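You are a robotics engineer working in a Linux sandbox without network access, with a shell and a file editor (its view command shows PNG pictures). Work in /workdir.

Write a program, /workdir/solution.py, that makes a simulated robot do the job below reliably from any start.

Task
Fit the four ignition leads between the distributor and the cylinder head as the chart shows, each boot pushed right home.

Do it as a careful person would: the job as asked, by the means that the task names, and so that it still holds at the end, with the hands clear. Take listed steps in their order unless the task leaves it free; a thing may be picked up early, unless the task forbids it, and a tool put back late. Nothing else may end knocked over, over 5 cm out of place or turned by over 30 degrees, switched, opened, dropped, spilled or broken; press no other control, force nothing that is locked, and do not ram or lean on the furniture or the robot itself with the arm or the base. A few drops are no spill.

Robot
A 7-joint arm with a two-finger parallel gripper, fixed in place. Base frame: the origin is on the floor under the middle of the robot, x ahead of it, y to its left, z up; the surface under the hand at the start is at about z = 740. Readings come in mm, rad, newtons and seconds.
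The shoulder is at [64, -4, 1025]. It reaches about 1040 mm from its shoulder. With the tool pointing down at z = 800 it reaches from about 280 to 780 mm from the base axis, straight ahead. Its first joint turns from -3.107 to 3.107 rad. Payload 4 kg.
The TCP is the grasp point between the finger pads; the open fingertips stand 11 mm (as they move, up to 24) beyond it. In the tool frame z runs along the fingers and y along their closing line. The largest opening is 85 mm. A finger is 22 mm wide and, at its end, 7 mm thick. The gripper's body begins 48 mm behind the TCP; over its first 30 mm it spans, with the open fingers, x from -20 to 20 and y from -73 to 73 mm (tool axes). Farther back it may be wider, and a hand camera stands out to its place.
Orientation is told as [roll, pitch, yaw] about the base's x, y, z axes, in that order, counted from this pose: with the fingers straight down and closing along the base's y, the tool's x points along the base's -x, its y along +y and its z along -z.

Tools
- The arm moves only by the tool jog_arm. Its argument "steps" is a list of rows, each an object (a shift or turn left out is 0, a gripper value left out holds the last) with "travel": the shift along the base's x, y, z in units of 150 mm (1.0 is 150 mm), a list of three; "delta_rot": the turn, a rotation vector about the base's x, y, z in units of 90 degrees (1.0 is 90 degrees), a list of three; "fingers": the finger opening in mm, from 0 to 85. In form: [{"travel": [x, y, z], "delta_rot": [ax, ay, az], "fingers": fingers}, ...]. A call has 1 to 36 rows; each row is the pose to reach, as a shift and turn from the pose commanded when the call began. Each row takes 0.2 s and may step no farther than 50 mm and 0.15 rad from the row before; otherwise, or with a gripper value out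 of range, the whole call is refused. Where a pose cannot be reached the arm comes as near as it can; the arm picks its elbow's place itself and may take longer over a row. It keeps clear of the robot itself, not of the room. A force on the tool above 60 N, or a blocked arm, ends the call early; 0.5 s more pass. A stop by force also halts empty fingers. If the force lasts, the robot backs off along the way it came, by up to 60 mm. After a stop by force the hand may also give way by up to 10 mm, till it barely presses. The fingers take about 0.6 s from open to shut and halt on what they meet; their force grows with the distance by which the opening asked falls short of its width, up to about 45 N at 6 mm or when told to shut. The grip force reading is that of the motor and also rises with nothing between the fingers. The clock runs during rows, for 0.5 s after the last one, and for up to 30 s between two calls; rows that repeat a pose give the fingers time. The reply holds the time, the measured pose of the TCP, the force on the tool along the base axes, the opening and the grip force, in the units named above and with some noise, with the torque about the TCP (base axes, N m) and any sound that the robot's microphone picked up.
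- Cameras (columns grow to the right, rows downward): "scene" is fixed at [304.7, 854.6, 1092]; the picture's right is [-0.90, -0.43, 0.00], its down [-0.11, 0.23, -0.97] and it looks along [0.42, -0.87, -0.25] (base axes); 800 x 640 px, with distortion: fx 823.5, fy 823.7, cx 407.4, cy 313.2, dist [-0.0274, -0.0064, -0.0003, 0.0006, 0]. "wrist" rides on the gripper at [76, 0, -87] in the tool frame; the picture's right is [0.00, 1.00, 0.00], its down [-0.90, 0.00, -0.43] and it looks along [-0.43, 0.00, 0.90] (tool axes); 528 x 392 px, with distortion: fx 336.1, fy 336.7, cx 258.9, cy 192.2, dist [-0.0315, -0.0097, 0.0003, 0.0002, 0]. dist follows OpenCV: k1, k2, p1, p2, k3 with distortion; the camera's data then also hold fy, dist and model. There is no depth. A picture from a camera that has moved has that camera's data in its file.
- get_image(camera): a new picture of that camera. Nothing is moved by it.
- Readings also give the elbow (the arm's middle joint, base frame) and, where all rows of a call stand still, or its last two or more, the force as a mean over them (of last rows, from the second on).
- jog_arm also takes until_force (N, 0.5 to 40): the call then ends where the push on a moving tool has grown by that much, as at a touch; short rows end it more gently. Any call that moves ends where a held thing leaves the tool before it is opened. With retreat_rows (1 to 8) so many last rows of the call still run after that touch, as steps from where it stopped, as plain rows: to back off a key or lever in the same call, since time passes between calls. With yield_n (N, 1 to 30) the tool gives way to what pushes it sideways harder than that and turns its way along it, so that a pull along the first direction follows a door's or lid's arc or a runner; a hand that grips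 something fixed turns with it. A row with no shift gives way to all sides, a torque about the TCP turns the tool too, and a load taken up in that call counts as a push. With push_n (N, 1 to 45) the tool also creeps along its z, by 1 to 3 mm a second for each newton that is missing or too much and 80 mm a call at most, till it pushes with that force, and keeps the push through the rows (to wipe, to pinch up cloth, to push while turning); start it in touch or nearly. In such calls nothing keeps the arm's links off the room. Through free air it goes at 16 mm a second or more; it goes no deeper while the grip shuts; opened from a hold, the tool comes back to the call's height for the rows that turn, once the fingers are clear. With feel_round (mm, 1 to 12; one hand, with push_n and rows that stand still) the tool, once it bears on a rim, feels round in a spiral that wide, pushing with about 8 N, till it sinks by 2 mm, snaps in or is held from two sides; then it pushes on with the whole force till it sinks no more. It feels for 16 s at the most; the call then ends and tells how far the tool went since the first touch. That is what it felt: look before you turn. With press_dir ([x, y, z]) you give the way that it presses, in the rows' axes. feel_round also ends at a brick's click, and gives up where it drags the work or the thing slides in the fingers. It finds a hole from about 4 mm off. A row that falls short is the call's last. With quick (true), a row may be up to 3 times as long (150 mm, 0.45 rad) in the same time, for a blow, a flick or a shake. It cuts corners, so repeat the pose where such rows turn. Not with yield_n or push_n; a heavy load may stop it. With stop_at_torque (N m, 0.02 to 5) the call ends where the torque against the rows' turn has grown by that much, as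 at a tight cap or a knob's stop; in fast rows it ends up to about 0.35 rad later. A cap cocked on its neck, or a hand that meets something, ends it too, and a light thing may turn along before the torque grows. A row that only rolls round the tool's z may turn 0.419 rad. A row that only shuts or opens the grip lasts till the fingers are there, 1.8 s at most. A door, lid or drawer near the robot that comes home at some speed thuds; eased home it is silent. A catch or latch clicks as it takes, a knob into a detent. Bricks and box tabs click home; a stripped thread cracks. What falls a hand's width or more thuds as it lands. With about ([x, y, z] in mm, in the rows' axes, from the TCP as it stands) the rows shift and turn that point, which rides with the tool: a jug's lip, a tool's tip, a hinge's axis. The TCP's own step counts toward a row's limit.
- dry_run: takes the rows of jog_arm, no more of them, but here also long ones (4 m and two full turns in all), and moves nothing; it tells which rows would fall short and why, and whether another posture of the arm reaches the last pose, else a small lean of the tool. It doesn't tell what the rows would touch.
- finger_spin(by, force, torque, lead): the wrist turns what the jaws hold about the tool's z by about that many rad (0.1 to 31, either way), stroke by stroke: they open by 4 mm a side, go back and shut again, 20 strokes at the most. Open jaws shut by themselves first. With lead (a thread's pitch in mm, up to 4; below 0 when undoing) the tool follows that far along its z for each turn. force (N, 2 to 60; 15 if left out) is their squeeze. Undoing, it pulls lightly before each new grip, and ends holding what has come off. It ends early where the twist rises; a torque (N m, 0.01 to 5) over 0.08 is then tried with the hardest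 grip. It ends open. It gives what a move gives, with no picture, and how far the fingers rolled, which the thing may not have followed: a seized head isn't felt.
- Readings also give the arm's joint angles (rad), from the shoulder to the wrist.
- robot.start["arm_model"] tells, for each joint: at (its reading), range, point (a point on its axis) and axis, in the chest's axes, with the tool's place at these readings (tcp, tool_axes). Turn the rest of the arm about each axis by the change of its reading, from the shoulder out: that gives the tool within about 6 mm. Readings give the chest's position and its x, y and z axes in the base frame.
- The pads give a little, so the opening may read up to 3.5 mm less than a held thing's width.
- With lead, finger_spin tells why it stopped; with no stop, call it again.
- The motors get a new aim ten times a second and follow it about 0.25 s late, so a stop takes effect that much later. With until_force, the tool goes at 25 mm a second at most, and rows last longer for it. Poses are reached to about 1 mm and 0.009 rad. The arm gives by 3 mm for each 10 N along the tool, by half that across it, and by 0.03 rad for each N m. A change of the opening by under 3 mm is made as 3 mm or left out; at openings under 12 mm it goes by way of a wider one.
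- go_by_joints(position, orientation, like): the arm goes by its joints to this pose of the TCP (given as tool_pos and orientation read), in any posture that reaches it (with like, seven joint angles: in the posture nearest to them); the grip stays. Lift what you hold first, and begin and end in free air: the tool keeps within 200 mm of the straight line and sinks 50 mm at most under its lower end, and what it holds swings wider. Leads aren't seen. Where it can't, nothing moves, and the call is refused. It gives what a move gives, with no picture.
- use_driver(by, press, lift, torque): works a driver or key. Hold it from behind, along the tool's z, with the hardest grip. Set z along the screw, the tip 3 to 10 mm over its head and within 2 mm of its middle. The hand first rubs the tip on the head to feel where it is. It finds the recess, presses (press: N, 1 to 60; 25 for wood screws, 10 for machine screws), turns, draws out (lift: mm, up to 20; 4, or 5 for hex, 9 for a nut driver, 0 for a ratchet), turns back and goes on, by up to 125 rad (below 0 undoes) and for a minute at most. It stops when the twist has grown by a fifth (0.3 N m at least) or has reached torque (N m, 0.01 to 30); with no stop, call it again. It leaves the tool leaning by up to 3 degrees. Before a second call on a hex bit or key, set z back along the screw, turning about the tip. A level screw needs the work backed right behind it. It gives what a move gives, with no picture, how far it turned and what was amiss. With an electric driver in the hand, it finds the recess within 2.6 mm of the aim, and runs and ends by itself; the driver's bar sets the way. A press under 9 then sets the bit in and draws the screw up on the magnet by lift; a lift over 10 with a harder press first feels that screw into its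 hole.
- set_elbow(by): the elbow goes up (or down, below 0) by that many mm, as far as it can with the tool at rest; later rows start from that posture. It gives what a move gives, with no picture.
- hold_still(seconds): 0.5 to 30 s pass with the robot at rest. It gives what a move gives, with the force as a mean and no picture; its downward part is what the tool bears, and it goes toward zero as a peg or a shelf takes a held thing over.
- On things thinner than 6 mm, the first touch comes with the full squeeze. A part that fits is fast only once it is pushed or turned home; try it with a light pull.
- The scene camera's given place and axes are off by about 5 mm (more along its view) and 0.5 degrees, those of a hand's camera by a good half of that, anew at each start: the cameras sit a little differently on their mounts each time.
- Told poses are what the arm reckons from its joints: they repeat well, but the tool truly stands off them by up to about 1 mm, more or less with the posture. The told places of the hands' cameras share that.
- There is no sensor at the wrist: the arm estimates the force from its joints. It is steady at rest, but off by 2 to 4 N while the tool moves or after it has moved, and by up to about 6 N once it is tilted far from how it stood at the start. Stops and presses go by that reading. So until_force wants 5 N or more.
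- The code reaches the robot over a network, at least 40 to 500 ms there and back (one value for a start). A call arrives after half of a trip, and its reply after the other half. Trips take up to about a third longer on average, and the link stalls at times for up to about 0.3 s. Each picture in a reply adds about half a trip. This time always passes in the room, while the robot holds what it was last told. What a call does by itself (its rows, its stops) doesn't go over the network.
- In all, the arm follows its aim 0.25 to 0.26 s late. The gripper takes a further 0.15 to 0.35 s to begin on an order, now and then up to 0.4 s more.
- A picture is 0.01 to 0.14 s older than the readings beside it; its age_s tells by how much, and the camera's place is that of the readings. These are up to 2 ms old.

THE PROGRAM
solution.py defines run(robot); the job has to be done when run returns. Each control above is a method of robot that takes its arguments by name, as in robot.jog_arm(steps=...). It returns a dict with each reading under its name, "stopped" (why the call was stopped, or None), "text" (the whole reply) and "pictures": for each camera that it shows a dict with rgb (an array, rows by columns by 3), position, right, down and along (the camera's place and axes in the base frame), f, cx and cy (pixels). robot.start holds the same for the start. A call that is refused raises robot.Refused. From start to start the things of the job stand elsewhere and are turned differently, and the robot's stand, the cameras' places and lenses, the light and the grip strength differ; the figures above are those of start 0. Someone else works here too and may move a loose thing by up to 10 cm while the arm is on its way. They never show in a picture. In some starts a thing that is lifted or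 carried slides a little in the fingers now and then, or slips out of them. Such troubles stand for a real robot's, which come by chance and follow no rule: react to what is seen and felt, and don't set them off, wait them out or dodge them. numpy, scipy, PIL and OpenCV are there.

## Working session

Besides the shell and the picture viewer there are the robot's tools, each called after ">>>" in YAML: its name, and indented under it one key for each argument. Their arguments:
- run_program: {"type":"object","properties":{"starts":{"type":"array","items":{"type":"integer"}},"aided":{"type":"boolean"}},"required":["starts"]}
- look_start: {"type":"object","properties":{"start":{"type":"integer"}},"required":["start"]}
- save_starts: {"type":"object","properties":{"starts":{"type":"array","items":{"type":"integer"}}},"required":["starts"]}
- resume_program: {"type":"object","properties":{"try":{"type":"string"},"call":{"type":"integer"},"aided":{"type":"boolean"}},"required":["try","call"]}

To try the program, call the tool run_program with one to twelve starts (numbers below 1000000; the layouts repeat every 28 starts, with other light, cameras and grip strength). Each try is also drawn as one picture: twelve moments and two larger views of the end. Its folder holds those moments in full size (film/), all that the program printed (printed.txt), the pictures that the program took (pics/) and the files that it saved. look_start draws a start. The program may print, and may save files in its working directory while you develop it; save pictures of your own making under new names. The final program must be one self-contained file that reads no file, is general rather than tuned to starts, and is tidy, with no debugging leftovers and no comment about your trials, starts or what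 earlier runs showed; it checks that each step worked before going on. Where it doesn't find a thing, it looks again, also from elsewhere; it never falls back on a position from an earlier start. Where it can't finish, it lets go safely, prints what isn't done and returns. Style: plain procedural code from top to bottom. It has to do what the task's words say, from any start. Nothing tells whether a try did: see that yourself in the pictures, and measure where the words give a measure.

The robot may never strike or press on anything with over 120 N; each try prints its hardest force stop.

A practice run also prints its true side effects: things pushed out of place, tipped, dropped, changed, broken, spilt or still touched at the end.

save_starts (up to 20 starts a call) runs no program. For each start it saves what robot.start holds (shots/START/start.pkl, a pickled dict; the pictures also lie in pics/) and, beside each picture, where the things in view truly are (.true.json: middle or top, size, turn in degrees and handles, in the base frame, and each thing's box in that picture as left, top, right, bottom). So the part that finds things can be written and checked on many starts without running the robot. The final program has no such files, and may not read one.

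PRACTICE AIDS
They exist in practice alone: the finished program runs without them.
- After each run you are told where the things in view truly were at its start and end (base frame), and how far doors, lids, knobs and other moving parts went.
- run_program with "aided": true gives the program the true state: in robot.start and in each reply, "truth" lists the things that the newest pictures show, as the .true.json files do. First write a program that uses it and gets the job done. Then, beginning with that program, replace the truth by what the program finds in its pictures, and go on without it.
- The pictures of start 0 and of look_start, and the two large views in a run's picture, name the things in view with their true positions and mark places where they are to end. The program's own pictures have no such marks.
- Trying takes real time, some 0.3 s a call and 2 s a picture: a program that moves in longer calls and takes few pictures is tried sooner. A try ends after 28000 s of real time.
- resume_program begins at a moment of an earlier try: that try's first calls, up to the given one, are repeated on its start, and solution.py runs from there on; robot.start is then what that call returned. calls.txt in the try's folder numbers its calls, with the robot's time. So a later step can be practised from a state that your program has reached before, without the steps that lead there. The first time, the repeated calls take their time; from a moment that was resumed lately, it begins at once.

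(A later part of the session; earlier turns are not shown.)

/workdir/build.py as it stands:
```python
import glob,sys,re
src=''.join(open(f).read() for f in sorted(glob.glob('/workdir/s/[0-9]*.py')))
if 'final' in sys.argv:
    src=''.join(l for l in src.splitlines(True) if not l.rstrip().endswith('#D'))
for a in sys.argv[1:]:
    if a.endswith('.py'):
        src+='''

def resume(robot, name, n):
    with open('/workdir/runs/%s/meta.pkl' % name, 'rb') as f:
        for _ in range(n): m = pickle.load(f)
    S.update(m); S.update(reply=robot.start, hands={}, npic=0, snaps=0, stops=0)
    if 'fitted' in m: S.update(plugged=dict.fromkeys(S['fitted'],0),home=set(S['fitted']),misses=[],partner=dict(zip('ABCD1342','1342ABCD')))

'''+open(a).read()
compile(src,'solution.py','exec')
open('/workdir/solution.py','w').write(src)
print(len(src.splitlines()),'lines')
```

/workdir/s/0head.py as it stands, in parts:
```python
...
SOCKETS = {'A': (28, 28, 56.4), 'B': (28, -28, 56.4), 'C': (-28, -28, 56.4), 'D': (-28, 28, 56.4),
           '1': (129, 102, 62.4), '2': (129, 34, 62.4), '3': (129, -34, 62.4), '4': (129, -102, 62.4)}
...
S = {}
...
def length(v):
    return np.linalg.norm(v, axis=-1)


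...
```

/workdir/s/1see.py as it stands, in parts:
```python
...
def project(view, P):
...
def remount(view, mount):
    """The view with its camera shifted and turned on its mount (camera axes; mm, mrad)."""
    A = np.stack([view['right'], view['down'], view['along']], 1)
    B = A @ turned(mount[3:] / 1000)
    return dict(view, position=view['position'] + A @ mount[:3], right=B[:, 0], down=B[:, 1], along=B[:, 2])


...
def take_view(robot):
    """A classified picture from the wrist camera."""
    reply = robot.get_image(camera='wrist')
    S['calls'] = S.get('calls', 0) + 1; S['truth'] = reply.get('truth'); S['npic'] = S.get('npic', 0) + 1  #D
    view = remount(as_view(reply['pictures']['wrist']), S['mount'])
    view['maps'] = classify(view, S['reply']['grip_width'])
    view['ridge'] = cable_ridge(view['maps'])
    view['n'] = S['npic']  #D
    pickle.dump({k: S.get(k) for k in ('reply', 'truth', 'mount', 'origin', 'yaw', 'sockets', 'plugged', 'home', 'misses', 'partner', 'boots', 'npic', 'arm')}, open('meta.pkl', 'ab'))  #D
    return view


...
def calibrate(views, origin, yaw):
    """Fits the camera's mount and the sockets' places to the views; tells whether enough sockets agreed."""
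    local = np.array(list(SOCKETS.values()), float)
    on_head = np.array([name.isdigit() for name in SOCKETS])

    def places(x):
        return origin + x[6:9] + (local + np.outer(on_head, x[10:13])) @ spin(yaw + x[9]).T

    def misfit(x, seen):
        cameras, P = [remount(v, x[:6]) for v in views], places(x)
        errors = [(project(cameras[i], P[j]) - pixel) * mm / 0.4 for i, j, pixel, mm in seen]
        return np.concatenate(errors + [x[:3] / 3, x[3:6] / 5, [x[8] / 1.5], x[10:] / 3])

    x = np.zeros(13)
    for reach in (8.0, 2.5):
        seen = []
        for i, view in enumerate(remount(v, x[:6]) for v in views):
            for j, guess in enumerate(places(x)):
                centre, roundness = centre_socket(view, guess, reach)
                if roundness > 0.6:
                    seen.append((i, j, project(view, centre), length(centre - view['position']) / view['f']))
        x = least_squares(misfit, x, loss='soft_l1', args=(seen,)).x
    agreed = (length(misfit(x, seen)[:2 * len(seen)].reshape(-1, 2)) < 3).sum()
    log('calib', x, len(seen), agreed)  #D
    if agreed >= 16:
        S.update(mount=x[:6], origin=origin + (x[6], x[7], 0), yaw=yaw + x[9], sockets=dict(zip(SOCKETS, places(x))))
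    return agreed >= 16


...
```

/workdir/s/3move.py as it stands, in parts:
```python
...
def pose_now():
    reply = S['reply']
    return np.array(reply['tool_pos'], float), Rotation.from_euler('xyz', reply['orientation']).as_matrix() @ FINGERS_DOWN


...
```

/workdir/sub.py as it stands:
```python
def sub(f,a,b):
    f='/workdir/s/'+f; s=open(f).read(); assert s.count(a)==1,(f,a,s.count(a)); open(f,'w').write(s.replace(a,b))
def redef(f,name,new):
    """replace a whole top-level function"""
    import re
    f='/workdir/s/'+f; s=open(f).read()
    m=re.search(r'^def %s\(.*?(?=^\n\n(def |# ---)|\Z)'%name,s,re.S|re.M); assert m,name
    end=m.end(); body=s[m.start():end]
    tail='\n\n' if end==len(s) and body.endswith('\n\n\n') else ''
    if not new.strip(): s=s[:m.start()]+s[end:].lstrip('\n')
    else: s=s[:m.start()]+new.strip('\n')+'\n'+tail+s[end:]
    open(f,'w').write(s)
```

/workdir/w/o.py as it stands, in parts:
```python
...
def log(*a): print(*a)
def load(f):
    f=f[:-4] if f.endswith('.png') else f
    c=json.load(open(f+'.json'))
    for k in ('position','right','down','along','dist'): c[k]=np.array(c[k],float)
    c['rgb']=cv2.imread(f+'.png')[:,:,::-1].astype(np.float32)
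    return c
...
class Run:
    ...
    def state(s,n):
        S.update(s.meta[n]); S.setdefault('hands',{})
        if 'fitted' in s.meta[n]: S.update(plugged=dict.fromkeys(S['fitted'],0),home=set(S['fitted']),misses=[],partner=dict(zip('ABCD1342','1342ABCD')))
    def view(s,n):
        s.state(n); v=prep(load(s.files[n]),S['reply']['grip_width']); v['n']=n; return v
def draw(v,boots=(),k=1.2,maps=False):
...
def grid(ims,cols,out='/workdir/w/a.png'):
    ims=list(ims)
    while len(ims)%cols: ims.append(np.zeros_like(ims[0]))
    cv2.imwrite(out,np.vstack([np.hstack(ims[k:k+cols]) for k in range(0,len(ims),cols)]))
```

View /workdir/w/a.png

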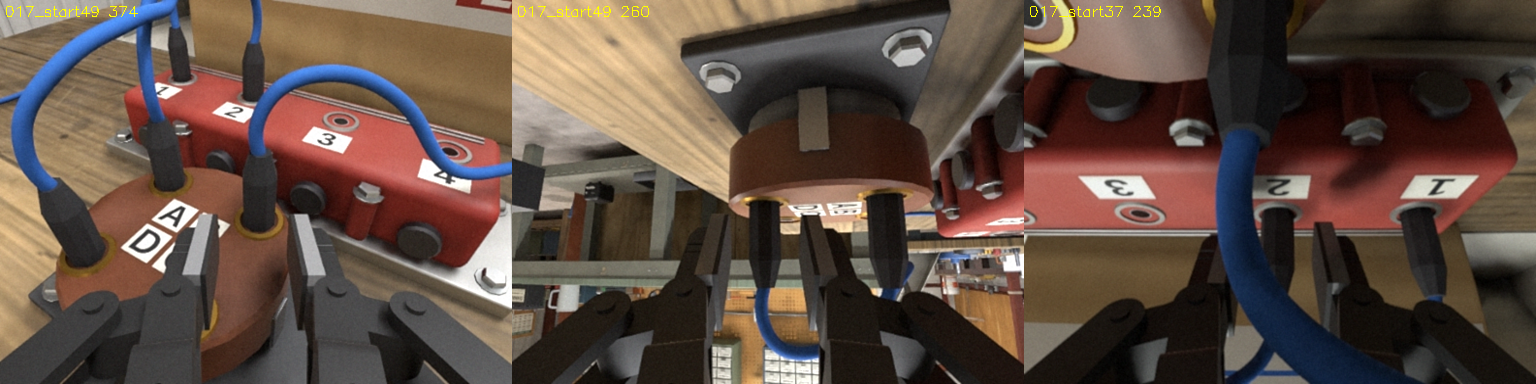

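```bash
cd /workdir && cat > w/cal.py <<'E'
exec(open('/workdir/w/o.py').read())
import re
for dd in sorted(glob.glob('/workdir/runs/%s*'%sys.argv[1])):
    r=Run(dd.split('/')[-1]); r.state(9); txt=open(dd+'/log.txt').read()
    o=np.array([round((S['origin'][0]-495)/50)*50+495,round((S['origin'][1]-10)/50)*50+10,740])
    e=np.array([S['sockets'][k]-o-SOCKETS[k] for k in SOCKETS])
    sh=np.array([[float(x) for x in m.split()] for m in re.findall(r'snap.*\n.*sh \[(.*?)\]',txt)])
    print(dd[-7:],e[:4].mean(0).round(1),e[4:].mean(0).round(1),S['mount'].round(1),re.search(r'calib.*\] (.*)',txt)[1],'lat',length(sh[:,:2]).round(1))
E
python3 w/cal.py 017; sed -n '/===== 1/,/seated 1/p' runs/017_start49/log.txt | grep -E "push|press|hand|measure|pre " | cut -c1-150 | awk 'NR<14 || /press|hand/'
```

```text
start37 [-0.2 -0.   0.5] [-0.2 -0.4  0.3] [-1.4  0.  -0.4  2.3 -0.8 -1.8] 44 44 lat [0.  1.3 0.3 0.5 1.3 0.2 0.6 0.2]
start38 [-0.3 -0.1  0.1] [-0.3 -0.3  0.1] [-3.  -2.2 -0.3 -2.1 -1.8 -2.9] 44 44 lat [0.3 0.3 1.3 0.1 0.6 0.4 0.2 0.5]
start39 [ 0.1 -0.1  0.1] [ 0.1 -0.4  0.2] [-1.  -2.5  2.5 -5.   3.3 -0.6] 44 44 lat [0.8 0.9 1.3 0.8 1.1 0.6 0.6 0. ]
start40 [-1.2 -1.1 -0.5] [-1.2 -1.3 -1. ] [-3.7 -0.7 -4.4 -7.9  6.5 -0.9] 44 44 lat [0.6 0.6 0.3 0.9 1.9 0.8 1.6 0.4]
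start42 [-0.  -0.5  0.1] [-0.  -0.3  0. ] [-2.2 -1.4 -4.1 -5.   0.9 -1.8] 44 44 lat [0.3 0.5 0.8 0.3 0.6 0.7 1.5 0.8]
start44 [ 1.1 -0.2 -0.7] [ 1.   0.  -0.5] [-2.3  0.2 -2.8 -6.1  5.5  3.1] 44 44 lat [0.9 0.6 0.3 1.3 0.5 1.5 0.4 0.7]
start45 [-0.1  0.1  0.4] [-0.  -0.5  0.4] [-2.  -1.5  4.5  4.4  0.2 -2.2] 45 45 lat [1.2 0.6 0.7 0.2 1.4 0.9 1.6 0.6]
start49 [1.3 1.2 0.8] [1.4 1.9 1.1] [ -2.    0.3   2.3  -8.2   4.2 -10.1] 44 35 lat [0.3 2.4 1.3 0.6 1.  0.6 0.1 1.9]
start51 [ 0.4 -0.2 -0.2] [ 0.4 -0.5 -0.1] [-0.6 -2.8  2.  -2.8  8.   4.6] 45 45 lat [0.6 0.9 0.6 0.5 0.5 0.7 0.1 0.8]
start52 [-0.5  0.1 -0.2] [-0.5  0.1 -0.5] [-2.7 -2.5 -4.8  4.7 -4.7 -2.4] 44 44 lat [0.4 0.6 0.2 0.2 0.4 0.9 0.1]
start53 [ 0.1 -0.1 -0.1] [ 0.  -0.4  0. ] [ 0.7 -0.1 -6.7  0.2  0.6 -2.5] 44 44 lat [1.4 0.8 0.5 0.1 0.4 0.1 1.  1. ]
start54 [-0.3  0.1 -0. ] [-0.3  0.4 -0.2] [-2.5 -5.2  9.3 -0.3  5.3  0.2] 45 45 lat [0.9 0.4 0.3 0.3 0.6 0.2 0.8 1.9]
 91  165.0 measure [25, 26] q 0.68 [ 0.64 -0.05  1.91] [0.01 0.02 0.01] 0.82 [690.66 292.03 755.88] [ 0.16  0.45 -0.88] ERR [0.52 2.24 2.32] tilt 28/2
 99  182.2 pre 27 [-0.04 -0.84  1.37] [ 0.01 -0.   -0.  ] ERR [0.38 1.46 3.7 ] tilt 28/28 yaw 159/-137.0
103  186.2 hand 28 [-0.95 -0.01 -0.55] [-0.  0.  0.] 15.6 ERR [ 1.4  -0.63  2.65] tilt 28/29 yaw 159/-140.0
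106  191.5 hand 29 [-1.37  0.02 -0.8 ] [ 0.  0. -0.] 15.6 ERR [-1.56  0.45  0.89] tilt 0/2 yaw 161/155.0
109  195.1    push [-0. -0. -3.] [-0.7 -0.7 -1. ] sh [ 0.03  0.54 14.97] 15.6
110  196.2    push [-0. -0. -3.] [-0.9  1.   2.1] sh [ 0.23  0.44 13.77] 15.6
111  197.2    push [-0.18  0.2  -3.  ] [-1.8  0.5  6.1] sh [ 0.49  0.41 13.69] 15.6
112  198.3    push [-0.45  0.2  -3.  ] [-1.2  0.3  9.7] sh [ 0.53  0.38 13.73] 15.6
113  199.3    push [-0.47  0.16 -3.  ] [-2.3  0.2 13.5] sh [ 0.7   0.36 13.75] 15.6
114  200.3    push [-0.69  0.12 -3.  ] [-2.  -0.2 17.3] sh [ 0.63  0.32 13.71] 15.6
115  201.4    push [-0.75  0.02 -3.  ] [-1.3 -0.4 21. ] sh [ 0.76  0.34 13.75] 15.6
118  205.5 press 1 rim [ 0.7 -1.4  1.9]
120  207.5 hand 30 [-0.9  -0.12 -0.52] [ 0.  0. -0.] 15.6 ERR [-1.24  0.08  0.93] tilt 0/1 yaw 177/154.0
132  220.6 press 1 rim [-0.9  0.1  2. ]
134  221.9 hand 31 [-1.04 -0.33 -0.6 ] [-0.  0.  0.] 15.6 ERR [-1.12 -0.09  1.28] tilt 4/6 yaw 33/155.0
146  235.3 press 1 rim [0.3 1.2 3.2]
148  236.6 hand 32 [-0.96 -0.01 -0.56] [ 0.  0. -0.] 15.6 ERR [-1.16  0.96  1.34] tilt 5/3 yaw 34/154.0
160  249.8 press 1 rim [0.5 0.6 3.1]
162  251.0 hand 33 [-0.64 -0.31 -0.37] [-0.01  0.    0.01] 15.6 ERR [-1.02  0.37  0.85] tilt 9/10 yaw 30/154.0
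183  273.7 press 1 home [2.9 0.4 1. ]
```

```bash
cd /workdir && head -8 runs/017_start49/log.txt | cut -c1-200; cat > w/t16.py <<'E'
exec(open('/workdir/w/o.py').read())
src=open('/workdir/s/1see.py').read(); import re
f=re.search(r'def calibrate.*?(?=\n\n\n)',src,re.S)[0].replace("args=(seen,)).x\n","args=(seen,)).x\n        e=length(misfit(x, seen)[:2 * len(seen)].reshape(-1, 2))*.4; print(x,[list(e[[s[0]==i for s in seen]].round(1).tolist()) for i in range(6)])\n").replace('(8.0, 2.5)',sys.argv[2])
exec(f)
r=Run(sys.argv[1]); views=[r.view(n) for n in range(1,7)]; print([v.get('age_s') for v in views])
calibrate(views,S['origin'],S['yaw'])
ims=[]
for v in views:
    v=remount(v,S['mount']); im=np.ascontiguousarray(draw(v,k=1))
    for u in project(v,np.array(list(S['sockets'].values()))): cv2.circle(im,tuple(int(round(a)) for a in u),1,(0,255,0),-1)
    ims.append(im)
grid(ims,3)
E
python3 w/t16.py 017_start49 "(8.0,2.5)"
```

```text
  2    8.0 engine 0.7413804 [602.  61. 740.] 0.0 [ 0.01  0.12  0.02  1.78 -0.    0.79  0.  ]
 12   30.0 calib [ -1.97   0.29   2.3   -8.25   4.15 -10.09  -5.66   0.22   0.84   0.28   0.1    0.04   0.29] 44 35
 12   30.0    chart ['C', 'D', 'B', 'A'] ['1', '2', '3', '4'] [3 1 2 0] 0.7612346 0.5822604 1.0
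 26   56.4 survey [7, 8, 9, 10, 11, 12, 13] 2.6s [0.11, 0.15, 0.12, 0.04, 0.02, 0.12, 0.17, 0.0]
 26   56.4    0 None [ -76.29 -271.72    6.77] [-0.94  0.34  0.01] 0.97 51 0.32 [8] ERR [ 1.29 -0.89 -0.3 ] tilt 90/90 yaw 70/70.0
 26   56.4    1 None [198.58 231.05   6.5 ] [0.99 0.13 0.02] 0.93 51 0.31 [7] ERR [ 2.03  2.57 -0.7 ] tilt 91/90 yaw 97/98.0
 26   56.4    2 None [-95.91 248.51   6.6 ] [-0.92 -0.4   0.02] 0.92 51 0.31 [3] ERR [-0.63  0.89 -0.7 ] tilt 91/90 yaw 113/113.0
 26   56.4    3 None [173.04 362.98   6.5 ] [ 0.93  0.38 -0.04] 0.91 51 0.31 [2] ERR [1.35 3.32 0.04] tilt 88/90 yaw 112/113.0
[0.116, 0.129, 0.118, 0.11, 0.113, 0.123]
[ -2.02   0.31   2.37  -7.97   4.37 -10.32  -5.62   0.2    0.81   0.29   0.1    0.04   0.25] [[0.1, 0.2, 0.2, 0.1, 0.1, 0.0, 0.3, 0.5], [0.8, 0.6, 0.3, 1.9, 1.6, 1.3], [1.0, 1.2, 1.4, 1.3, 0.6, 0.9, 1.1, 1.2], [0.5, 0.4, 0.5, 0.8, 0.5, 0.6, 0.7, 1.1], [0.7, 0.8, 0.6, 0.5, 1.5, 1.4, 1.6, 2.0], [0.3, 0.4, 0.4, 0.6, 0.7, 0.8]]
[ -1.97   0.29   2.3   -8.25   4.15 -10.09  -5.66   0.22   0.84   0.28   0.1    0.04   0.29] [[0.0, 0.1, 0.2, 0.1, 0.2, 0.0, 0.3, 0.4], [0.8, 0.6, 0.4, 1.9, 1.5, 1.3], [1.0, 1.1, 1.4, 1.4, 0.5, 0.9, 1.1, 1.2], [0.5, 0.4, 0.6, 0.7, 0.5, 0.5, 0.7, 1.1], [0.8, 0.8, 0.5, 0.5, 1.4, 1.4, 1.6, 1.9], [0.3, 0.4, 0.3, 0.5, 0.6, 0.7]]
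calib [ -1.97   0.29   2.3   -8.25   4.15 -10.09  -5.66   0.22   0.84   0.28   0.1    0.04   0.29] 44 35
```

```bash
cd /workdir && python3 - <<'E'
exec(open('/workdir/w/o.py').read())
for run in ('017_start49','017_start40','017_start44','017_start37','017_start53'):
    r=Run(run); out=[]
    for n in range(1,17):
        r.state(n); v=load(r.files[n]); p,R=pose_now()
        out.append(np.r_[(v['position']-p)@R,v['along']@R*1000,v['age_s']])
    out=np.array(out); print(run,out.mean(0),out.std(0), v['f'],v['fy'],v['cx'],v['cy'],v['dist'][:2])
    c=[l.split() for l in open(r.dir+'/calls.txt')]; print(np.median([float(b[1])-float(a[1]) for a,b in zip(c,c[1:]) if 'get_image' in b]))
E
python3 w/t16.py 017_start40 "(8.0,2.5)" | tail -2;  python3 w/t16.py 017_start37 "(8.0,2.5)" | tail -2; python3 w/t16.py 017_start49 "(8.0,2.5)" >/dev/null
```

```text
017_start49 [  74.93    0.44  -86.93 -430.37   -0.64  902.64    0.12] [0.3  0.27 0.15 0.82 0.66 0.4  0.01] 336.1 336.7 258.9 192.2 [-0.03 -0.01]
0.10000000000002274
017_start40 [  75.      0.41  -86.88 -429.94    0.66  902.84    0.03] [0.56 0.33 0.35 1.44 1.29 0.68 0.01] 336.1 336.7 258.9 192.2 [-0.03 -0.01]
0.39999999999997726
017_start44 [  74.98    0.45  -86.92 -430.5    -0.5   902.62    0.03] [0.34 0.27 0.25 0.59 0.85 0.3  0.01] 336.1 336.7 258.9 192.2 [-0.03 -0.01]
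0.2999999999999545
017_start37 [  75.04    0.54  -86.88 -431.1     0.95  902.32    0.03] [0.15 0.19 0.23 0.9  0.88 0.42 0.01] 336.1 336.7 258.9 192.2 [-0.03 -0.01]
0.10000000000002274
017_start53 [  74.98    0.47  -86.85 -430.24    0.2   902.73    0.04] [0.23 0.27 0.26 0.92 0.88 0.44 0.01] 336.1 336.7 258.9 192.2 [-0.03 -0.01]
0.20000000000004547
[-3.68 -0.65 -4.41 -7.94  6.51 -0.89 -1.24  0.93 -0.47 -0.05  0.06 -0.12 -0.54] [[0.1, 0.0, 0.1, 0.1, 0.1, 0.1, 0.0, 0.1], [0.4, 0.5, 0.4, 0.5, 0.6, 0.6], [0.1, 0.2, 0.3, 0.3, 0.2, 0.1, 0.1, 0.2], [0.3, 0.4, 0.5, 0.3, 0.4, 0.3, 0.3, 0.6], [0.4, 0.3, 0.0, 0.2, 0.2, 0.2, 0.3, 0.4], [0.1, 0.1, 0.2, 0.1, 0.1, 0.1]]
calib [-3.68 -0.65 -4.41 -7.94  6.51 -0.89 -1.24  0.93 -0.47 -0.05  0.06 -0.12 -0.54] 44 44
[-1.4   0.01 -0.38  2.33 -0.78 -1.78  1.78  2.95  0.49 -0.13  0.03 -0.04 -0.17] [[0.1, 0.0, 0.1, 0.1, 0.0, 0.2, 0.1, 0.1], [0.2, 0.2, 0.1, 0.2, 0.2, 0.2], [0.2, 0.2, 0.3, 0.2, 0.3, 0.3, 0.3, 0.3], [0.1, 0.1, 0.1, 0.1, 0.2, 0.1, 0.2, 0.2], [0.2, 0.2, 0.1, 0.1, 0.3, 0.2, 0.3, 0.4], [0.0, 0.0, 0.0, 0.2, 0.3, 0.3]]
calib [-1.4   0.01 -0.38  2.33 -0.78 -1.78  1.78  2.95  0.49 -0.13  0.03 -0.04 -0.17] 44 44
```

View /workdir/w/a.png

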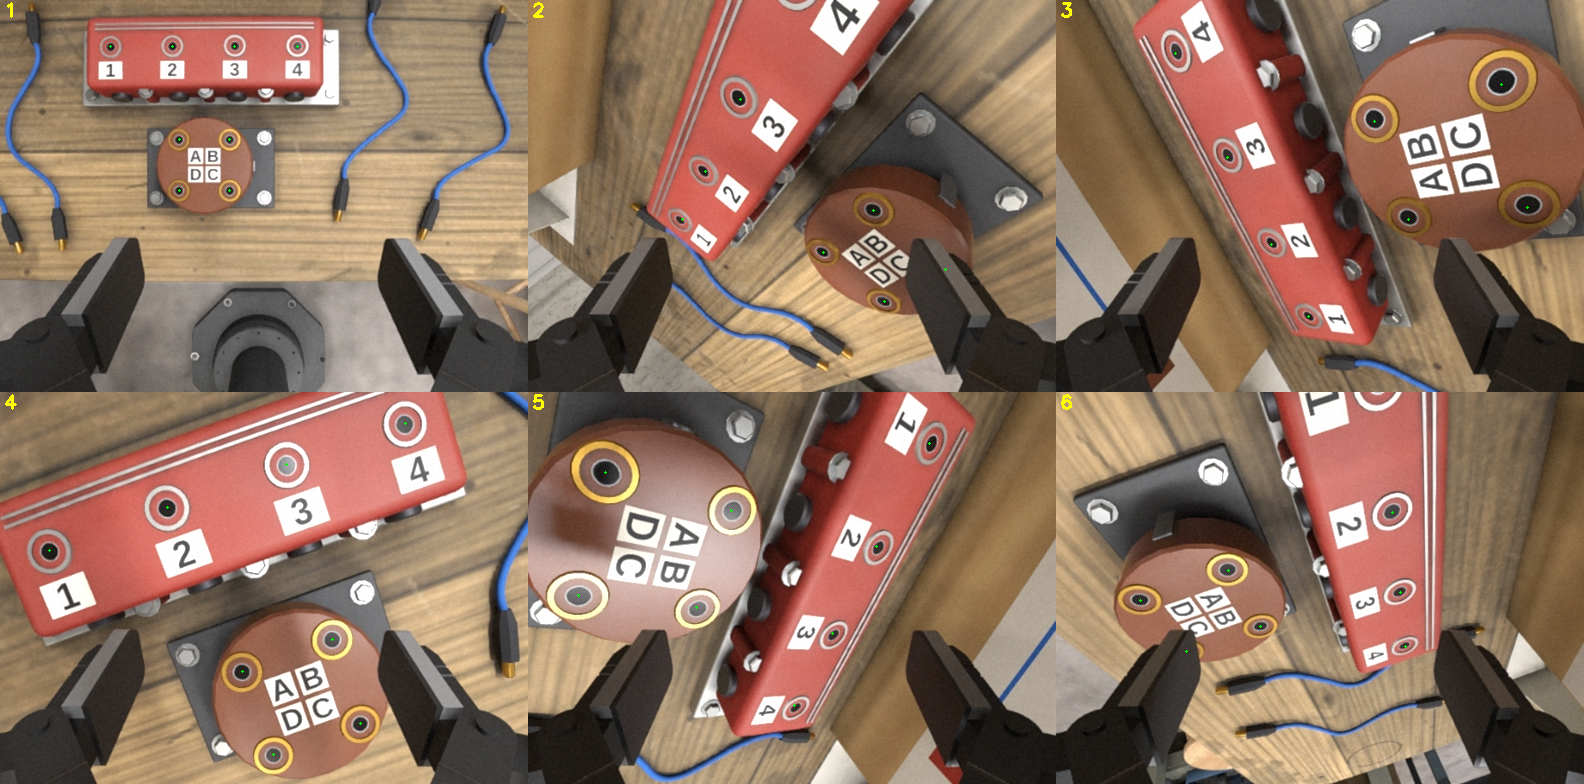

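```bash
cd /workdir && cat > /tmp/e6.py <<'E'
exec(open('sub.py').read())
sub('1see.py','''    """A classified picture from the wrist camera."""
''','''    """A classified picture from the wrist camera, once the arm has settled."""
    S['reply'] = robot.hold_still(seconds=0.5)
''')
sub('1see.py',"S['calls'] = S.get('calls', 0) + 1; S['truth']","S['calls'] = S.get('calls', 0) + 2; S['truth']")
E
python3 /tmp/e6.py; python3 build.py
```

```text
1586 lines
```

>>> run_program:
  starts: [42,44,45,49,52,54,57,60,63,64,78,75]
  aided: true

```text
start 42: the program ran to its end; ended at 1044 s after 628 calls; force stops 0; side effects: none; picture: runs/020_start42/film.png
truly, at the start (base frame, mm): ignition lead middle [528.0, 181.0, 744.0]; ignition lead boot middle [405.0, 129.0, 747.0], turned 102.0 degrees; ignition lead boot middle [663.0, 186.0, 747.0], turned 102.0 degrees; ignition lead middle [535.0, 265.0, 744.0]; ignition lead boot middle [403.0, 240.0, 747.0], turned 90.0 degrees; ignition lead boot middle [667.0, 241.0, 747.0], turned 90.0 degrees; ignition lead middle [577.0, -231.0, 744.0]; ignition lead boot middle [457.0, -171.0, 747.0], turned 74.0 degrees; ignition lead boot middle [711.0, -243.0, 747.0], turned 74.0 degrees; ignition lead middle [566.0, -315.0, 744.0]; ignition lead boot middle [434.0, -293.0, 747.0], turned 91.0 degrees; leaflet middle [896.0, 230.0, 873.0], turned 90.0 degrees
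truly, at the end (base frame, mm): ignition lead middle [552.0, 42.0, 871.0]; ignition lead boot middle [523.0, -13.0, 809.0], turned 68.0 degrees; ignition lead boot middle [624.0, 62.0, 815.0], turned 152.0 degrees; ignition lead middle [538.0, -116.0, 871.0]; ignition lead boot middle [624.0, -142.0, 815.0], turned 83.0 degrees; ignition lead boot middle [467.0, -68.0, 809.0], turned -127.0 degrees; ignition lead middle [584.0, -46.0, 855.0]; ignition lead boot middle [523.0, -68.0, 809.0], turned 54.0 degrees; ignition lead boot middle [624.0, -74.0, 815.0], turned -126.0 degrees; ignition lead middle [540.0, -30.0, 866.0]; ignition lead boot middle [467.0, -12.0, 809.0], turned -36.0 degrees; ignition lead boot middle [624.0, -6.0, 815.0], turned -90.0 degrees
Lead A-1 is fitted.
Lead B-3 is fitted.
Lead C-4 is fitted.
Lead D-2 is fitted.

start 44: the program ran to its end; ended at 1089 s after 589 calls; force stops 0; side effects: none; picture: runs/020_start44/film.png
truly, at the start (base frame, mm): ignition lead middle [644.0, 344.0, 744.0]; ignition lead boot middle [516.0, 304.0, 747.0], turned 97.0 degrees; ignition lead boot middle [778.0, 337.0, 747.0], turned 97.0 degrees; ignition lead middle [701.0, 450.0, 744.0]; ignition lead boot middle [567.0, 460.0, 747.0], turned 76.0 degrees; ignition lead boot middle [823.0, 394.0, 747.0], turned 76.0 degrees; ignition lead middle [629.0, -115.0, 744.0]; ignition lead boot middle [495.0, -99.0, 747.0], turned 94.0 degrees; ignition lead boot middle [758.0, -80.0, 747.0], turned 94.0 degrees; ignition lead middle [657.0, -191.0, 744.0]; ignition lead boot middle [527.0, -154.0, 747.0], turned 85.0 degrees; ignition lead boot middle [790.0, -179.0, 747.0], turned 85.0 degrees
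truly, at the end (base frame, mm): ignition lead middle [697.0, 164.0, 867.0]; ignition lead boot middle [724.0, 212.0, 815.0], turned -127.0 degrees; ignition lead boot middle [623.0, 138.0, 809.0], turned -39.0 degrees; ignition lead middle [637.0, 31.0, 865.0]; ignition lead boot middle [724.0, 8.0, 815.0], turned 71.0 degrees; ignition lead boot middle [567.0, 82.0, 809.0], turned -173.0 degrees; ignition lead middle [681.0, 96.0, 843.0]; ignition lead boot middle [623.0, 82.0, 809.0], turned 68.0 degrees; ignition lead boot middle [724.0, 76.0, 815.0], turned -89.0 degrees; ignition lead middle [640.0, 120.0, 864.0]; ignition lead boot middle [567.0, 138.0, 809.0], turned -23.0 degrees; ignition lead boot middle [724.0, 144.0, 815.0], turned -106.0 degrees
Lead A-1 is fitted.
Lead B-3 is fitted.
Lead C-4 is fitted.
Lead D-2 is fitted.

start 45: the program ran to its end; ended at 2611 s after 1524 calls; force stops 0; side effects: none; picture: runs/020_start45/film.png
truly, at the start (base frame, mm): ignition lead middle [622.0, 209.0, 751.0]; ignition lead boot middle [485.0, 193.0, 748.0], turned 86.0 degrees; ignition lead boot middle [756.0, 189.0, 750.0], turned 62.0 degrees; ignition lead middle [639.0, 340.0, 744.0]; ignition lead boot middle [516.0, 286.0, 747.0], turned 103.0 degrees; ignition lead boot middle [773.0, 348.0, 747.0], turned 103.0 degrees; ignition lead middle [629.0, -142.0, 750.0]; ignition lead boot middle [498.0, -104.0, 748.0], turned 84.0 degrees; ignition lead boot middle [760.0, -136.0, 748.0], turned 79.0 degrees; ignition lead middle [641.0, -204.0, 744.0]; ignition lead boot middle [515.0, -156.0, 747.0], turned 80.0 degrees; ignition lead boot middle [775.0, -203.0, 747.0], turned 80.0 degrees
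truly, at the end (base frame, mm): ignition lead middle [638.0, 72.0, 885.0]; ignition lead boot middle [674.0, 112.0, 815.0], turned -67.0 degrees; ignition lead boot middle [573.0, 38.0, 809.0], turned -68.0 degrees; ignition lead middle [586.0, -70.0, 867.0]; ignition lead boot middle [674.0, -92.0, 815.0], turned 74.0 degrees; ignition lead boot middle [517.0, -18.0, 809.0], turned 173.0 degrees; ignition lead middle [628.0, 5.0, 877.0]; ignition lead boot middle [573.0, -18.0, 809.0], turned 74.0 degrees; ignition lead boot middle [674.0, -24.0, 815.0], turned -157.0 degrees; ignition lead middle [603.0, 40.0, 878.0]; ignition lead boot middle [674.0, 43.0, 815.0], turned 175.0 degrees; ignition lead boot middle [517.0, 38.0, 809.0], turned 84.0 degrees
Not done: lead A-1.
Lead B-3 is fitted.
Lead C-4 is fitted.
Lead D-2 is fitted.

start 49: the program ran to its end; ended at 1067 s after 621 calls; force stops 0; side effects: none; picture: runs/020_start49/film.png
truly, at the start (base frame, mm): ignition lead middle [645.0, 294.0, 744.0]; ignition lead boot middle [518.0, 252.0, 747.0], turned 98.0 degrees; ignition lead boot middle [780.0, 288.0, 747.0], turned 98.0 degrees; ignition lead middle [625.0, 387.0, 744.0]; ignition lead boot middle [513.0, 314.0, 747.0], turned 113.0 degrees; ignition lead boot middle [756.0, 416.0, 747.0], turned 113.0 degrees; ignition lead middle [682.0, -150.0, 744.0]; ignition lead boot middle [555.0, -103.0, 747.0], turned 80.0 degrees; ignition lead boot middle [815.0, -148.0, 747.0], turned 80.0 degrees; ignition lead middle [646.0, -283.0, 744.0]; ignition lead boot middle [531.0, -214.0, 747.0], turned 70.0 degrees; ignition lead boot middle [778.0, -306.0, 747.0], turned 70.0 degrees
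truly, at the end (base frame, mm): ignition lead middle [697.0, 114.0, 863.0]; ignition lead boot middle [724.0, 162.0, 815.0], turned -105.0 degrees; ignition lead boot middle [623.0, 88.0, 809.0], turned -38.0 degrees; ignition lead middle [639.0, -16.0, 864.0]; ignition lead boot middle [724.0, -41.0, 815.0], turned 55.0 degrees; ignition lead boot middle [567.0, 32.0, 809.0], turned -173.0 degrees; ignition lead middle [650.0, 111.0, 868.0]; ignition lead boot middle [724.0, 94.0, 815.0], turned 163.0 degrees; ignition lead boot middle [567.0, 88.0, 809.0], turned 98.0 degrees; ignition lead middle [674.0, 15.0, 845.0]; ignition lead boot middle [622.0, 32.0, 809.0], turned 52.0 degrees; ignition lead boot middle [724.0, 26.0, 815.0], turned -112.0 degrees
Lead A-1 is fitted.
Lead B-3 is fitted.
Lead C-4 is fitted.
Lead D-2 is fitted.

start 52: the program ran to its end; ended at 1065 s after 570 calls; force stops 0; side effects: none; picture: runs/020_start52/film.png
truly, at the start (base frame, mm): ignition lead middle [592.0, 207.0, 744.0]; ignition lead boot middle [465.0, 166.0, 747.0], turned 98.0 degrees; ignition lead boot middle [727.0, 202.0, 747.0], turned 98.0 degrees; ignition lead middle [539.0, 346.0, 744.0]; ignition lead boot middle [410.0, 310.0, 747.0], turned 95.0 degrees; ignition lead boot middle [673.0, 334.0, 747.0], turned 95.0 degrees; ignition lead middle [591.0, -193.0, 744.0]; ignition lead boot middle [458.0, -172.0, 747.0], turned 91.0 degrees; ignition lead boot middle [722.0, -165.0, 747.0], turned 91.0 degrees; ignition lead middle [624.0, -305.0, 744.0]; ignition lead boot middle [490.0, -308.0, 747.0], turned 102.0 degrees; ignition lead boot middle [748.0, -254.0, 747.0], turned 102.0 degrees
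truly, at the end (base frame, mm): ignition lead middle [597.0, 64.0, 863.0]; ignition lead boot middle [624.0, 112.0, 815.0], turned -116.0 degrees; ignition lead boot middle [523.0, 38.0, 809.0], turned -39.0 degrees; ignition lead middle [555.0, -40.0, 862.0]; ignition lead boot middle [624.0, -92.0, 815.0], turned 70.0 degrees; ignition lead boot middle [467.0, -18.0, 809.0], turned -112.0 degrees; ignition lead middle [549.0, 58.0, 869.0]; ignition lead boot middle [624.0, 44.0, 815.0], turned -176.0 degrees; ignition lead boot middle [467.0, 38.0, 809.0], turned 84.0 degrees; ignition lead middle [587.0, 8.0, 870.0]; ignition lead boot middle [523.0, -18.0, 809.0], turned 68.0 degrees; ignition lead boot middle [624.0, -24.0, 815.0], turned -129.0 degrees
Lead A-1 is fitted.
Lead B-3 is fitted.
Lead C-4 is fitted.
Lead D-2 is fitted.

start 54: the program ran to its end; ended at 1057 s after 653 calls; force stops 0; side effects: none; picture: runs/020_start54/film.png
truly, at the start (base frame, mm): ignition lead middle [601.0, 193.0, 744.0]; ignition lead boot middle [470.0, 166.0, 747.0], turned 92.0 degrees; ignition lead boot middle [734.0, 173.0, 747.0], turned 92.0 degrees; ignition lead middle [627.0, 295.0, 744.0]; ignition lead boot middle [495.0, 318.0, 747.0], turned 70.0 degrees; ignition lead boot middle [742.0, 226.0, 747.0], turned 70.0 degrees; ignition lead middle [635.0, -238.0, 744.0]; ignition lead boot middle [514.0, -180.0, 747.0], turned 75.0 degrees; ignition lead middle [594.0, -384.0, 744.0]; ignition lead boot middle [461.0, -404.0, 747.0], turned 109.0 degrees; ignition lead boot middle [710.0, -317.0, 747.0], turned 109.0 degrees
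truly, at the end (base frame, mm): ignition lead middle [647.0, 13.0, 861.0]; ignition lead boot middle [674.0, 62.0, 815.0], turned -121.0 degrees; ignition lead boot middle [573.0, -12.0, 809.0], turned -53.0 degrees; ignition lead middle [593.0, -112.0, 868.0]; ignition lead boot middle [674.0, -142.0, 815.0], turned 59.0 degrees; ignition lead boot middle [517.0, -68.0, 809.0], turned -128.0 degrees; ignition lead middle [599.0, 11.0, 868.0]; ignition lead boot middle [674.0, -6.0, 815.0], turned 158.0 degrees; ignition lead boot middle [517.0, -12.0, 809.0], turned 98.0 degrees; ignition lead middle [634.0, -46.0, 852.0]; ignition lead boot middle [573.0, -68.0, 809.0], turned 53.0 degrees; ignition lead boot middle [674.0, -74.0, 815.0], turned -128.0 degrees
Lead A-1 is fitted.
Lead B-3 is fitted.
Lead C-4 is fitted.
Lead D-2 is fitted.

start 57: the program ran to its end; ended at 1075 s after 584 calls; force stops 0; side effects: none; picture: runs/020_start57/film.png
truly, at the start (base frame, mm): ignition lead middle [643.0, 136.0, 749.0]; ignition lead boot middle [507.0, 155.0, 748.0], turned 71.0 degrees; ignition lead boot middle [759.0, 70.0, 748.0], turned 70.0 degrees; ignition lead middle [640.0, 313.0, 744.0]; ignition lead boot middle [508.0, 337.0, 747.0], turned 69.0 degrees; ignition lead boot middle [755.0, 243.0, 747.0], turned 69.0 degrees; ignition lead middle [618.0, -241.0, 744.0]; ignition lead boot middle [488.0, -205.0, 747.0], turned 85.0 degrees; ignition lead boot middle [751.0, -227.0, 747.0], turned 85.0 degrees; ignition lead middle [638.0, -366.0, 744.0]; ignition lead boot middle [507.0, -396.0, 747.0], turned 114.0 degrees; ignition lead boot middle [749.0, -290.0, 747.0], turned 114.0 degrees
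truly, at the end (base frame, mm): ignition lead middle [598.0, -106.0, 871.0]; ignition lead boot middle [674.0, -142.0, 815.0], turned 51.0 degrees; ignition lead boot middle [517.0, -68.0, 809.0], turned -110.0 degrees; ignition lead middle [644.0, 12.0, 875.0]; ignition lead boot middle [674.0, 62.0, 815.0], turned -116.0 degrees; ignition lead boot middle [573.0, -12.0, 809.0], turned -39.0 degrees; ignition lead middle [590.0, -30.0, 865.0]; ignition lead boot middle [517.0, -12.0, 809.0], turned -37.0 degrees; ignition lead boot middle [674.0, -6.0, 815.0], turned -98.0 degrees; ignition lead middle [633.0, -49.0, 849.0]; ignition lead boot middle [573.0, -68.0, 809.0], turned 53.0 degrees; ignition lead boot middle [674.0, -74.0, 815.0], turned -124.0 degrees
Lead A-1 is fitted.
Lead B-3 is fitted.
Lead C-4 is fitted.
Lead D-2 is fitted.

start 60: the program ran to its end; ended at 1252 s after 745 calls; force stops 0; side effects: none; picture: runs/020_start60/film.png
truly, at the start (base frame, mm): ignition lead middle [677.0, 111.0, 750.0]; ignition lead boot middle [545.0, 77.0, 748.0], turned 95.0 degrees; ignition lead middle [628.0, 270.0, 744.0]; ignition lead boot middle [505.0, 217.0, 747.0], turned 103.0 degrees; ignition lead boot middle [762.0, 276.0, 747.0], turned 103.0 degrees; ignition lead middle [640.0, -245.0, 744.0]; ignition lead boot middle [508.0, -219.0, 747.0], turned 89.0 degrees; ignition lead boot middle [772.0, -222.0, 747.0], turned 89.0 degrees; ignition lead middle [704.0, -381.0, 744.0]; ignition lead boot middle [570.0, -365.0, 747.0], turned 93.0 degrees; ignition lead boot middle [834.0, -349.0, 747.0], turned 93.0 degrees
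truly, at the end (base frame, mm): ignition lead middle [642.0, -105.0, 867.0]; ignition lead boot middle [724.0, -142.0, 815.0], turned 42.0 degrees; ignition lead boot middle [567.0, -68.0, 809.0], turned -124.0 degrees; ignition lead middle [699.0, -4.0, 854.0]; ignition lead boot middle [724.0, 62.0, 816.0], turned -129.0 degrees; ignition lead boot middle [623.0, -13.0, 809.0], turned -56.0 degrees; ignition lead middle [684.0, -61.0, 843.0]; ignition lead boot middle [623.0, -68.0, 809.0], turned 53.0 degrees; ignition lead boot middle [724.0, -74.0, 815.0], turned -115.0 degrees; ignition lead middle [651.0, 3.0, 850.0]; ignition lead boot middle [724.0, -6.0, 815.0], turned 158.0 degrees; ignition lead boot middle [567.0, -12.0, 809.0], turned 95.0 degrees
Lead A-1 is fitted.
Lead B-3 is fitted.
Lead C-4 is fitted.
Lead D-2 is fitted.

start 63: the program ran to its end; ended at 978 s after 608 calls; force stops 0; side effects: none; picture: runs/020_start63/film.png
truly, at the start (base frame, mm): ignition lead middle [639.0, 318.0, 744.0]; ignition lead boot middle [520.0, 258.0, 747.0], turned 107.0 degrees; ignition lead middle [627.0, 412.0, 744.0]; ignition lead boot middle [494.0, 396.0, 747.0], turned 86.0 degrees; ignition lead middle [656.0, -108.0, 744.0]; ignition lead boot middle [524.0, -80.0, 747.0], turned 89.0 degrees; ignition lead boot middle [788.0, -86.0, 747.0], turned 89.0 degrees; ignition lead middle [713.0, -213.0, 744.0]; ignition lead boot middle [578.0, -204.0, 747.0], turned 97.0 degrees; ignition lead boot middle [840.0, -172.0, 747.0], turned 97.0 degrees
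truly, at the end (base frame, mm): ignition lead middle [697.0, 163.0, 862.0]; ignition lead boot middle [724.0, 212.0, 815.0], turned -130.0 degrees; ignition lead boot middle [623.0, 138.0, 809.0], turned -53.0 degrees; ignition lead middle [637.0, 31.0, 865.0]; ignition lead boot middle [724.0, 8.0, 815.0], turned 73.0 degrees; ignition lead boot middle [567.0, 82.0, 809.0], turned -173.0 degrees; ignition lead middle [684.0, 89.0, 844.0]; ignition lead boot middle [623.0, 82.0, 809.0], turned 68.0 degrees; ignition lead boot middle [724.0, 76.0, 815.0], turned -86.0 degrees; ignition lead middle [650.0, 161.0, 869.0]; ignition lead boot middle [724.0, 144.0, 815.0], turned 162.0 degrees; ignition lead boot middle [567.0, 138.0, 810.0], turned 98.0 degrees
Lead A-1 is fitted.
Lead B-3 is fitted.
Lead C-4 is fitted.
Lead D-2 is fitted.

start 64: the program ran to its end; ended at 1263 s after 594 calls; force stops 0; side effects: none; picture: runs/020_start64/film.png
truly, at the start (base frame, mm): ignition lead middle [657.0, 260.0, 744.0]; ignition lead boot middle [525.0, 235.0, 747.0], turned 91.0 degrees; ignition lead boot middle [789.0, 238.0, 747.0], turned 91.0 degrees; ignition lead middle [680.0, 329.0, 744.0]; ignition lead boot middle [551.0, 295.0, 747.0], turned 94.0 degrees; ignition lead boot middle [814.0, 315.0, 747.0], turned 94.0 degrees; ignition lead middle [672.0, -173.0, 744.0]; ignition lead boot middle [543.0, -137.0, 747.0], turned 85.0 degrees; ignition lead boot middle [806.0, -159.0, 747.0], turned 85.0 degrees; ignition lead middle [707.0, -292.0, 744.0]; ignition lead boot middle [573.0, -297.0, 747.0], turned 103.0 degrees; ignition lead boot middle [830.0, -238.0, 747.0], turned 103.0 degrees
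truly, at the end (base frame, mm): ignition lead middle [696.0, 63.0, 864.0]; ignition lead boot middle [724.0, 112.0, 815.0], turned -125.0 degrees; ignition lead boot middle [623.0, 38.0, 809.0], turned -54.0 degrees; ignition lead middle [640.0, -65.0, 864.0]; ignition lead boot middle [724.0, -92.0, 815.0], turned 58.0 degrees; ignition lead boot middle [567.0, -18.0, 809.0], turned -142.0 degrees; ignition lead middle [640.0, 20.0, 865.0]; ignition lead boot middle [567.0, 38.0, 809.0], turned -37.0 degrees; ignition lead boot middle [724.0, 44.0, 815.0], turned -100.0 degrees; ignition lead middle [684.0, -11.0, 843.0]; ignition lead boot middle [623.0, -18.0, 809.0], turned 52.0 degrees; ignition lead boot middle [724.0, -24.0, 815.0], turned -116.0 degrees
Lead A-1 is fitted.
Lead B-3 is fitted.
Lead C-4 is fitted.
Lead D-2 is fitted.

start 78: the program ran to its end; ended at 1273 s after 683 calls; force stops 0; side effects: none; picture: runs/020_start78/film.png
truly, at the start (base frame, mm): ignition lead middle [710.0, 218.0, 750.0]; ignition lead boot middle [579.0, 252.0, 748.0], turned 65.0 degrees; ignition lead boot middle [819.0, 140.0, 748.0], turned 64.0 degrees; ignition lead middle [647.0, 342.0, 744.0]; ignition lead boot middle [513.0, 340.0, 747.0], turned 81.0 degrees; ignition lead boot middle [774.0, 298.0, 747.0], turned 81.0 degrees; ignition lead middle [679.0, -92.0, 749.0]; ignition lead boot middle [550.0, -50.0, 748.0], turned 81.0 degrees; ignition lead boot middle [811.0, -91.0, 748.0], turned 78.0 degrees; ignition lead middle [684.0, -283.0, 744.0]; ignition lead boot middle [557.0, -238.0, 747.0], turned 81.0 degrees; ignition lead boot middle [817.0, -279.0, 747.0], turned 81.0 degrees
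truly, at the end (base frame, mm): ignition lead middle [637.0, -14.0, 866.0]; ignition lead boot middle [724.0, -42.0, 815.0], turned 43.0 degrees; ignition lead boot middle [567.0, 32.0, 809.0], turned -171.0 degrees; ignition lead middle [697.0, 114.0, 866.0]; ignition lead boot middle [724.0, 162.0, 815.0], turned -100.0 degrees; ignition lead boot middle [623.0, 88.0, 809.0], turned -38.0 degrees; ignition lead middle [662.0, 1.0, 861.0]; ignition lead boot middle [622.0, 32.0, 809.0], turned 54.0 degrees; ignition lead boot middle [724.0, 26.0, 815.0], turned -128.0 degrees; ignition lead middle [641.0, 72.0, 862.0]; ignition lead boot middle [567.0, 88.0, 809.0], turned -22.0 degrees; ignition lead boot middle [724.0, 94.0, 815.0], turned -117.0 degrees
Lead A-1 is fitted.
Lead B-3 is fitted.
Lead C-4 is fitted.
Lead D-2 is fitted.

start 75: the program ran to its end; ended at 1146 s after 688 calls; force stops 0; side effects: none; picture: runs/020_start75/film.png
truly, at the start (base frame, mm): ignition lead middle [650.0, 260.0, 750.0]; ignition lead boot middle [513.0, 276.0, 748.0], turned 73.0 degrees; ignition lead boot middle [766.0, 199.0, 748.0], turned 72.0 degrees; ignition lead middle [607.0, 424.0, 744.0]; ignition lead boot middle [484.0, 372.0, 747.0], turned 103.0 degrees; ignition lead boot middle [741.0, 430.0, 747.0], turned 103.0 degrees; ignition lead middle [638.0, -74.0, 744.0]; ignition lead boot middle [518.0, -13.0, 747.0], turned 74.0 degrees; ignition lead boot middle [772.0, -87.0, 747.0], turned 74.0 degrees; ignition lead middle [582.0, -143.0, 744.0]; ignition lead boot middle [454.0, -101.0, 747.0], turned 82.0 degrees; ignition lead boot middle [716.0, -137.0, 747.0], turned 82.0 degrees
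truly, at the end (base frame, mm): ignition lead middle [585.0, 31.0, 865.0]; ignition lead boot middle [674.0, 8.0, 815.0], turned 61.0 degrees; ignition lead boot middle [517.0, 82.0, 809.0], turned -173.0 degrees; ignition lead middle [647.0, 163.0, 864.0]; ignition lead boot middle [674.0, 212.0, 815.0], turned -121.0 degrees; ignition lead boot middle [573.0, 138.0, 809.0], turned -38.0 degrees; ignition lead middle [637.0, 106.0, 874.0]; ignition lead boot middle [573.0, 82.0, 809.0], turned 68.0 degrees; ignition lead boot middle [674.0, 75.0, 815.0], turned -114.0 degrees; ignition lead middle [591.0, 122.0, 862.0]; ignition lead boot middle [517.0, 138.0, 809.0], turned -22.0 degrees; ignition lead boot middle [674.0, 143.0, 815.0], turned -117.0 degrees
Lead A-1 is fitted.
Lead B-3 is fitted.
Lead C-4 is fitted.
Lead D-2 is fitted.
```

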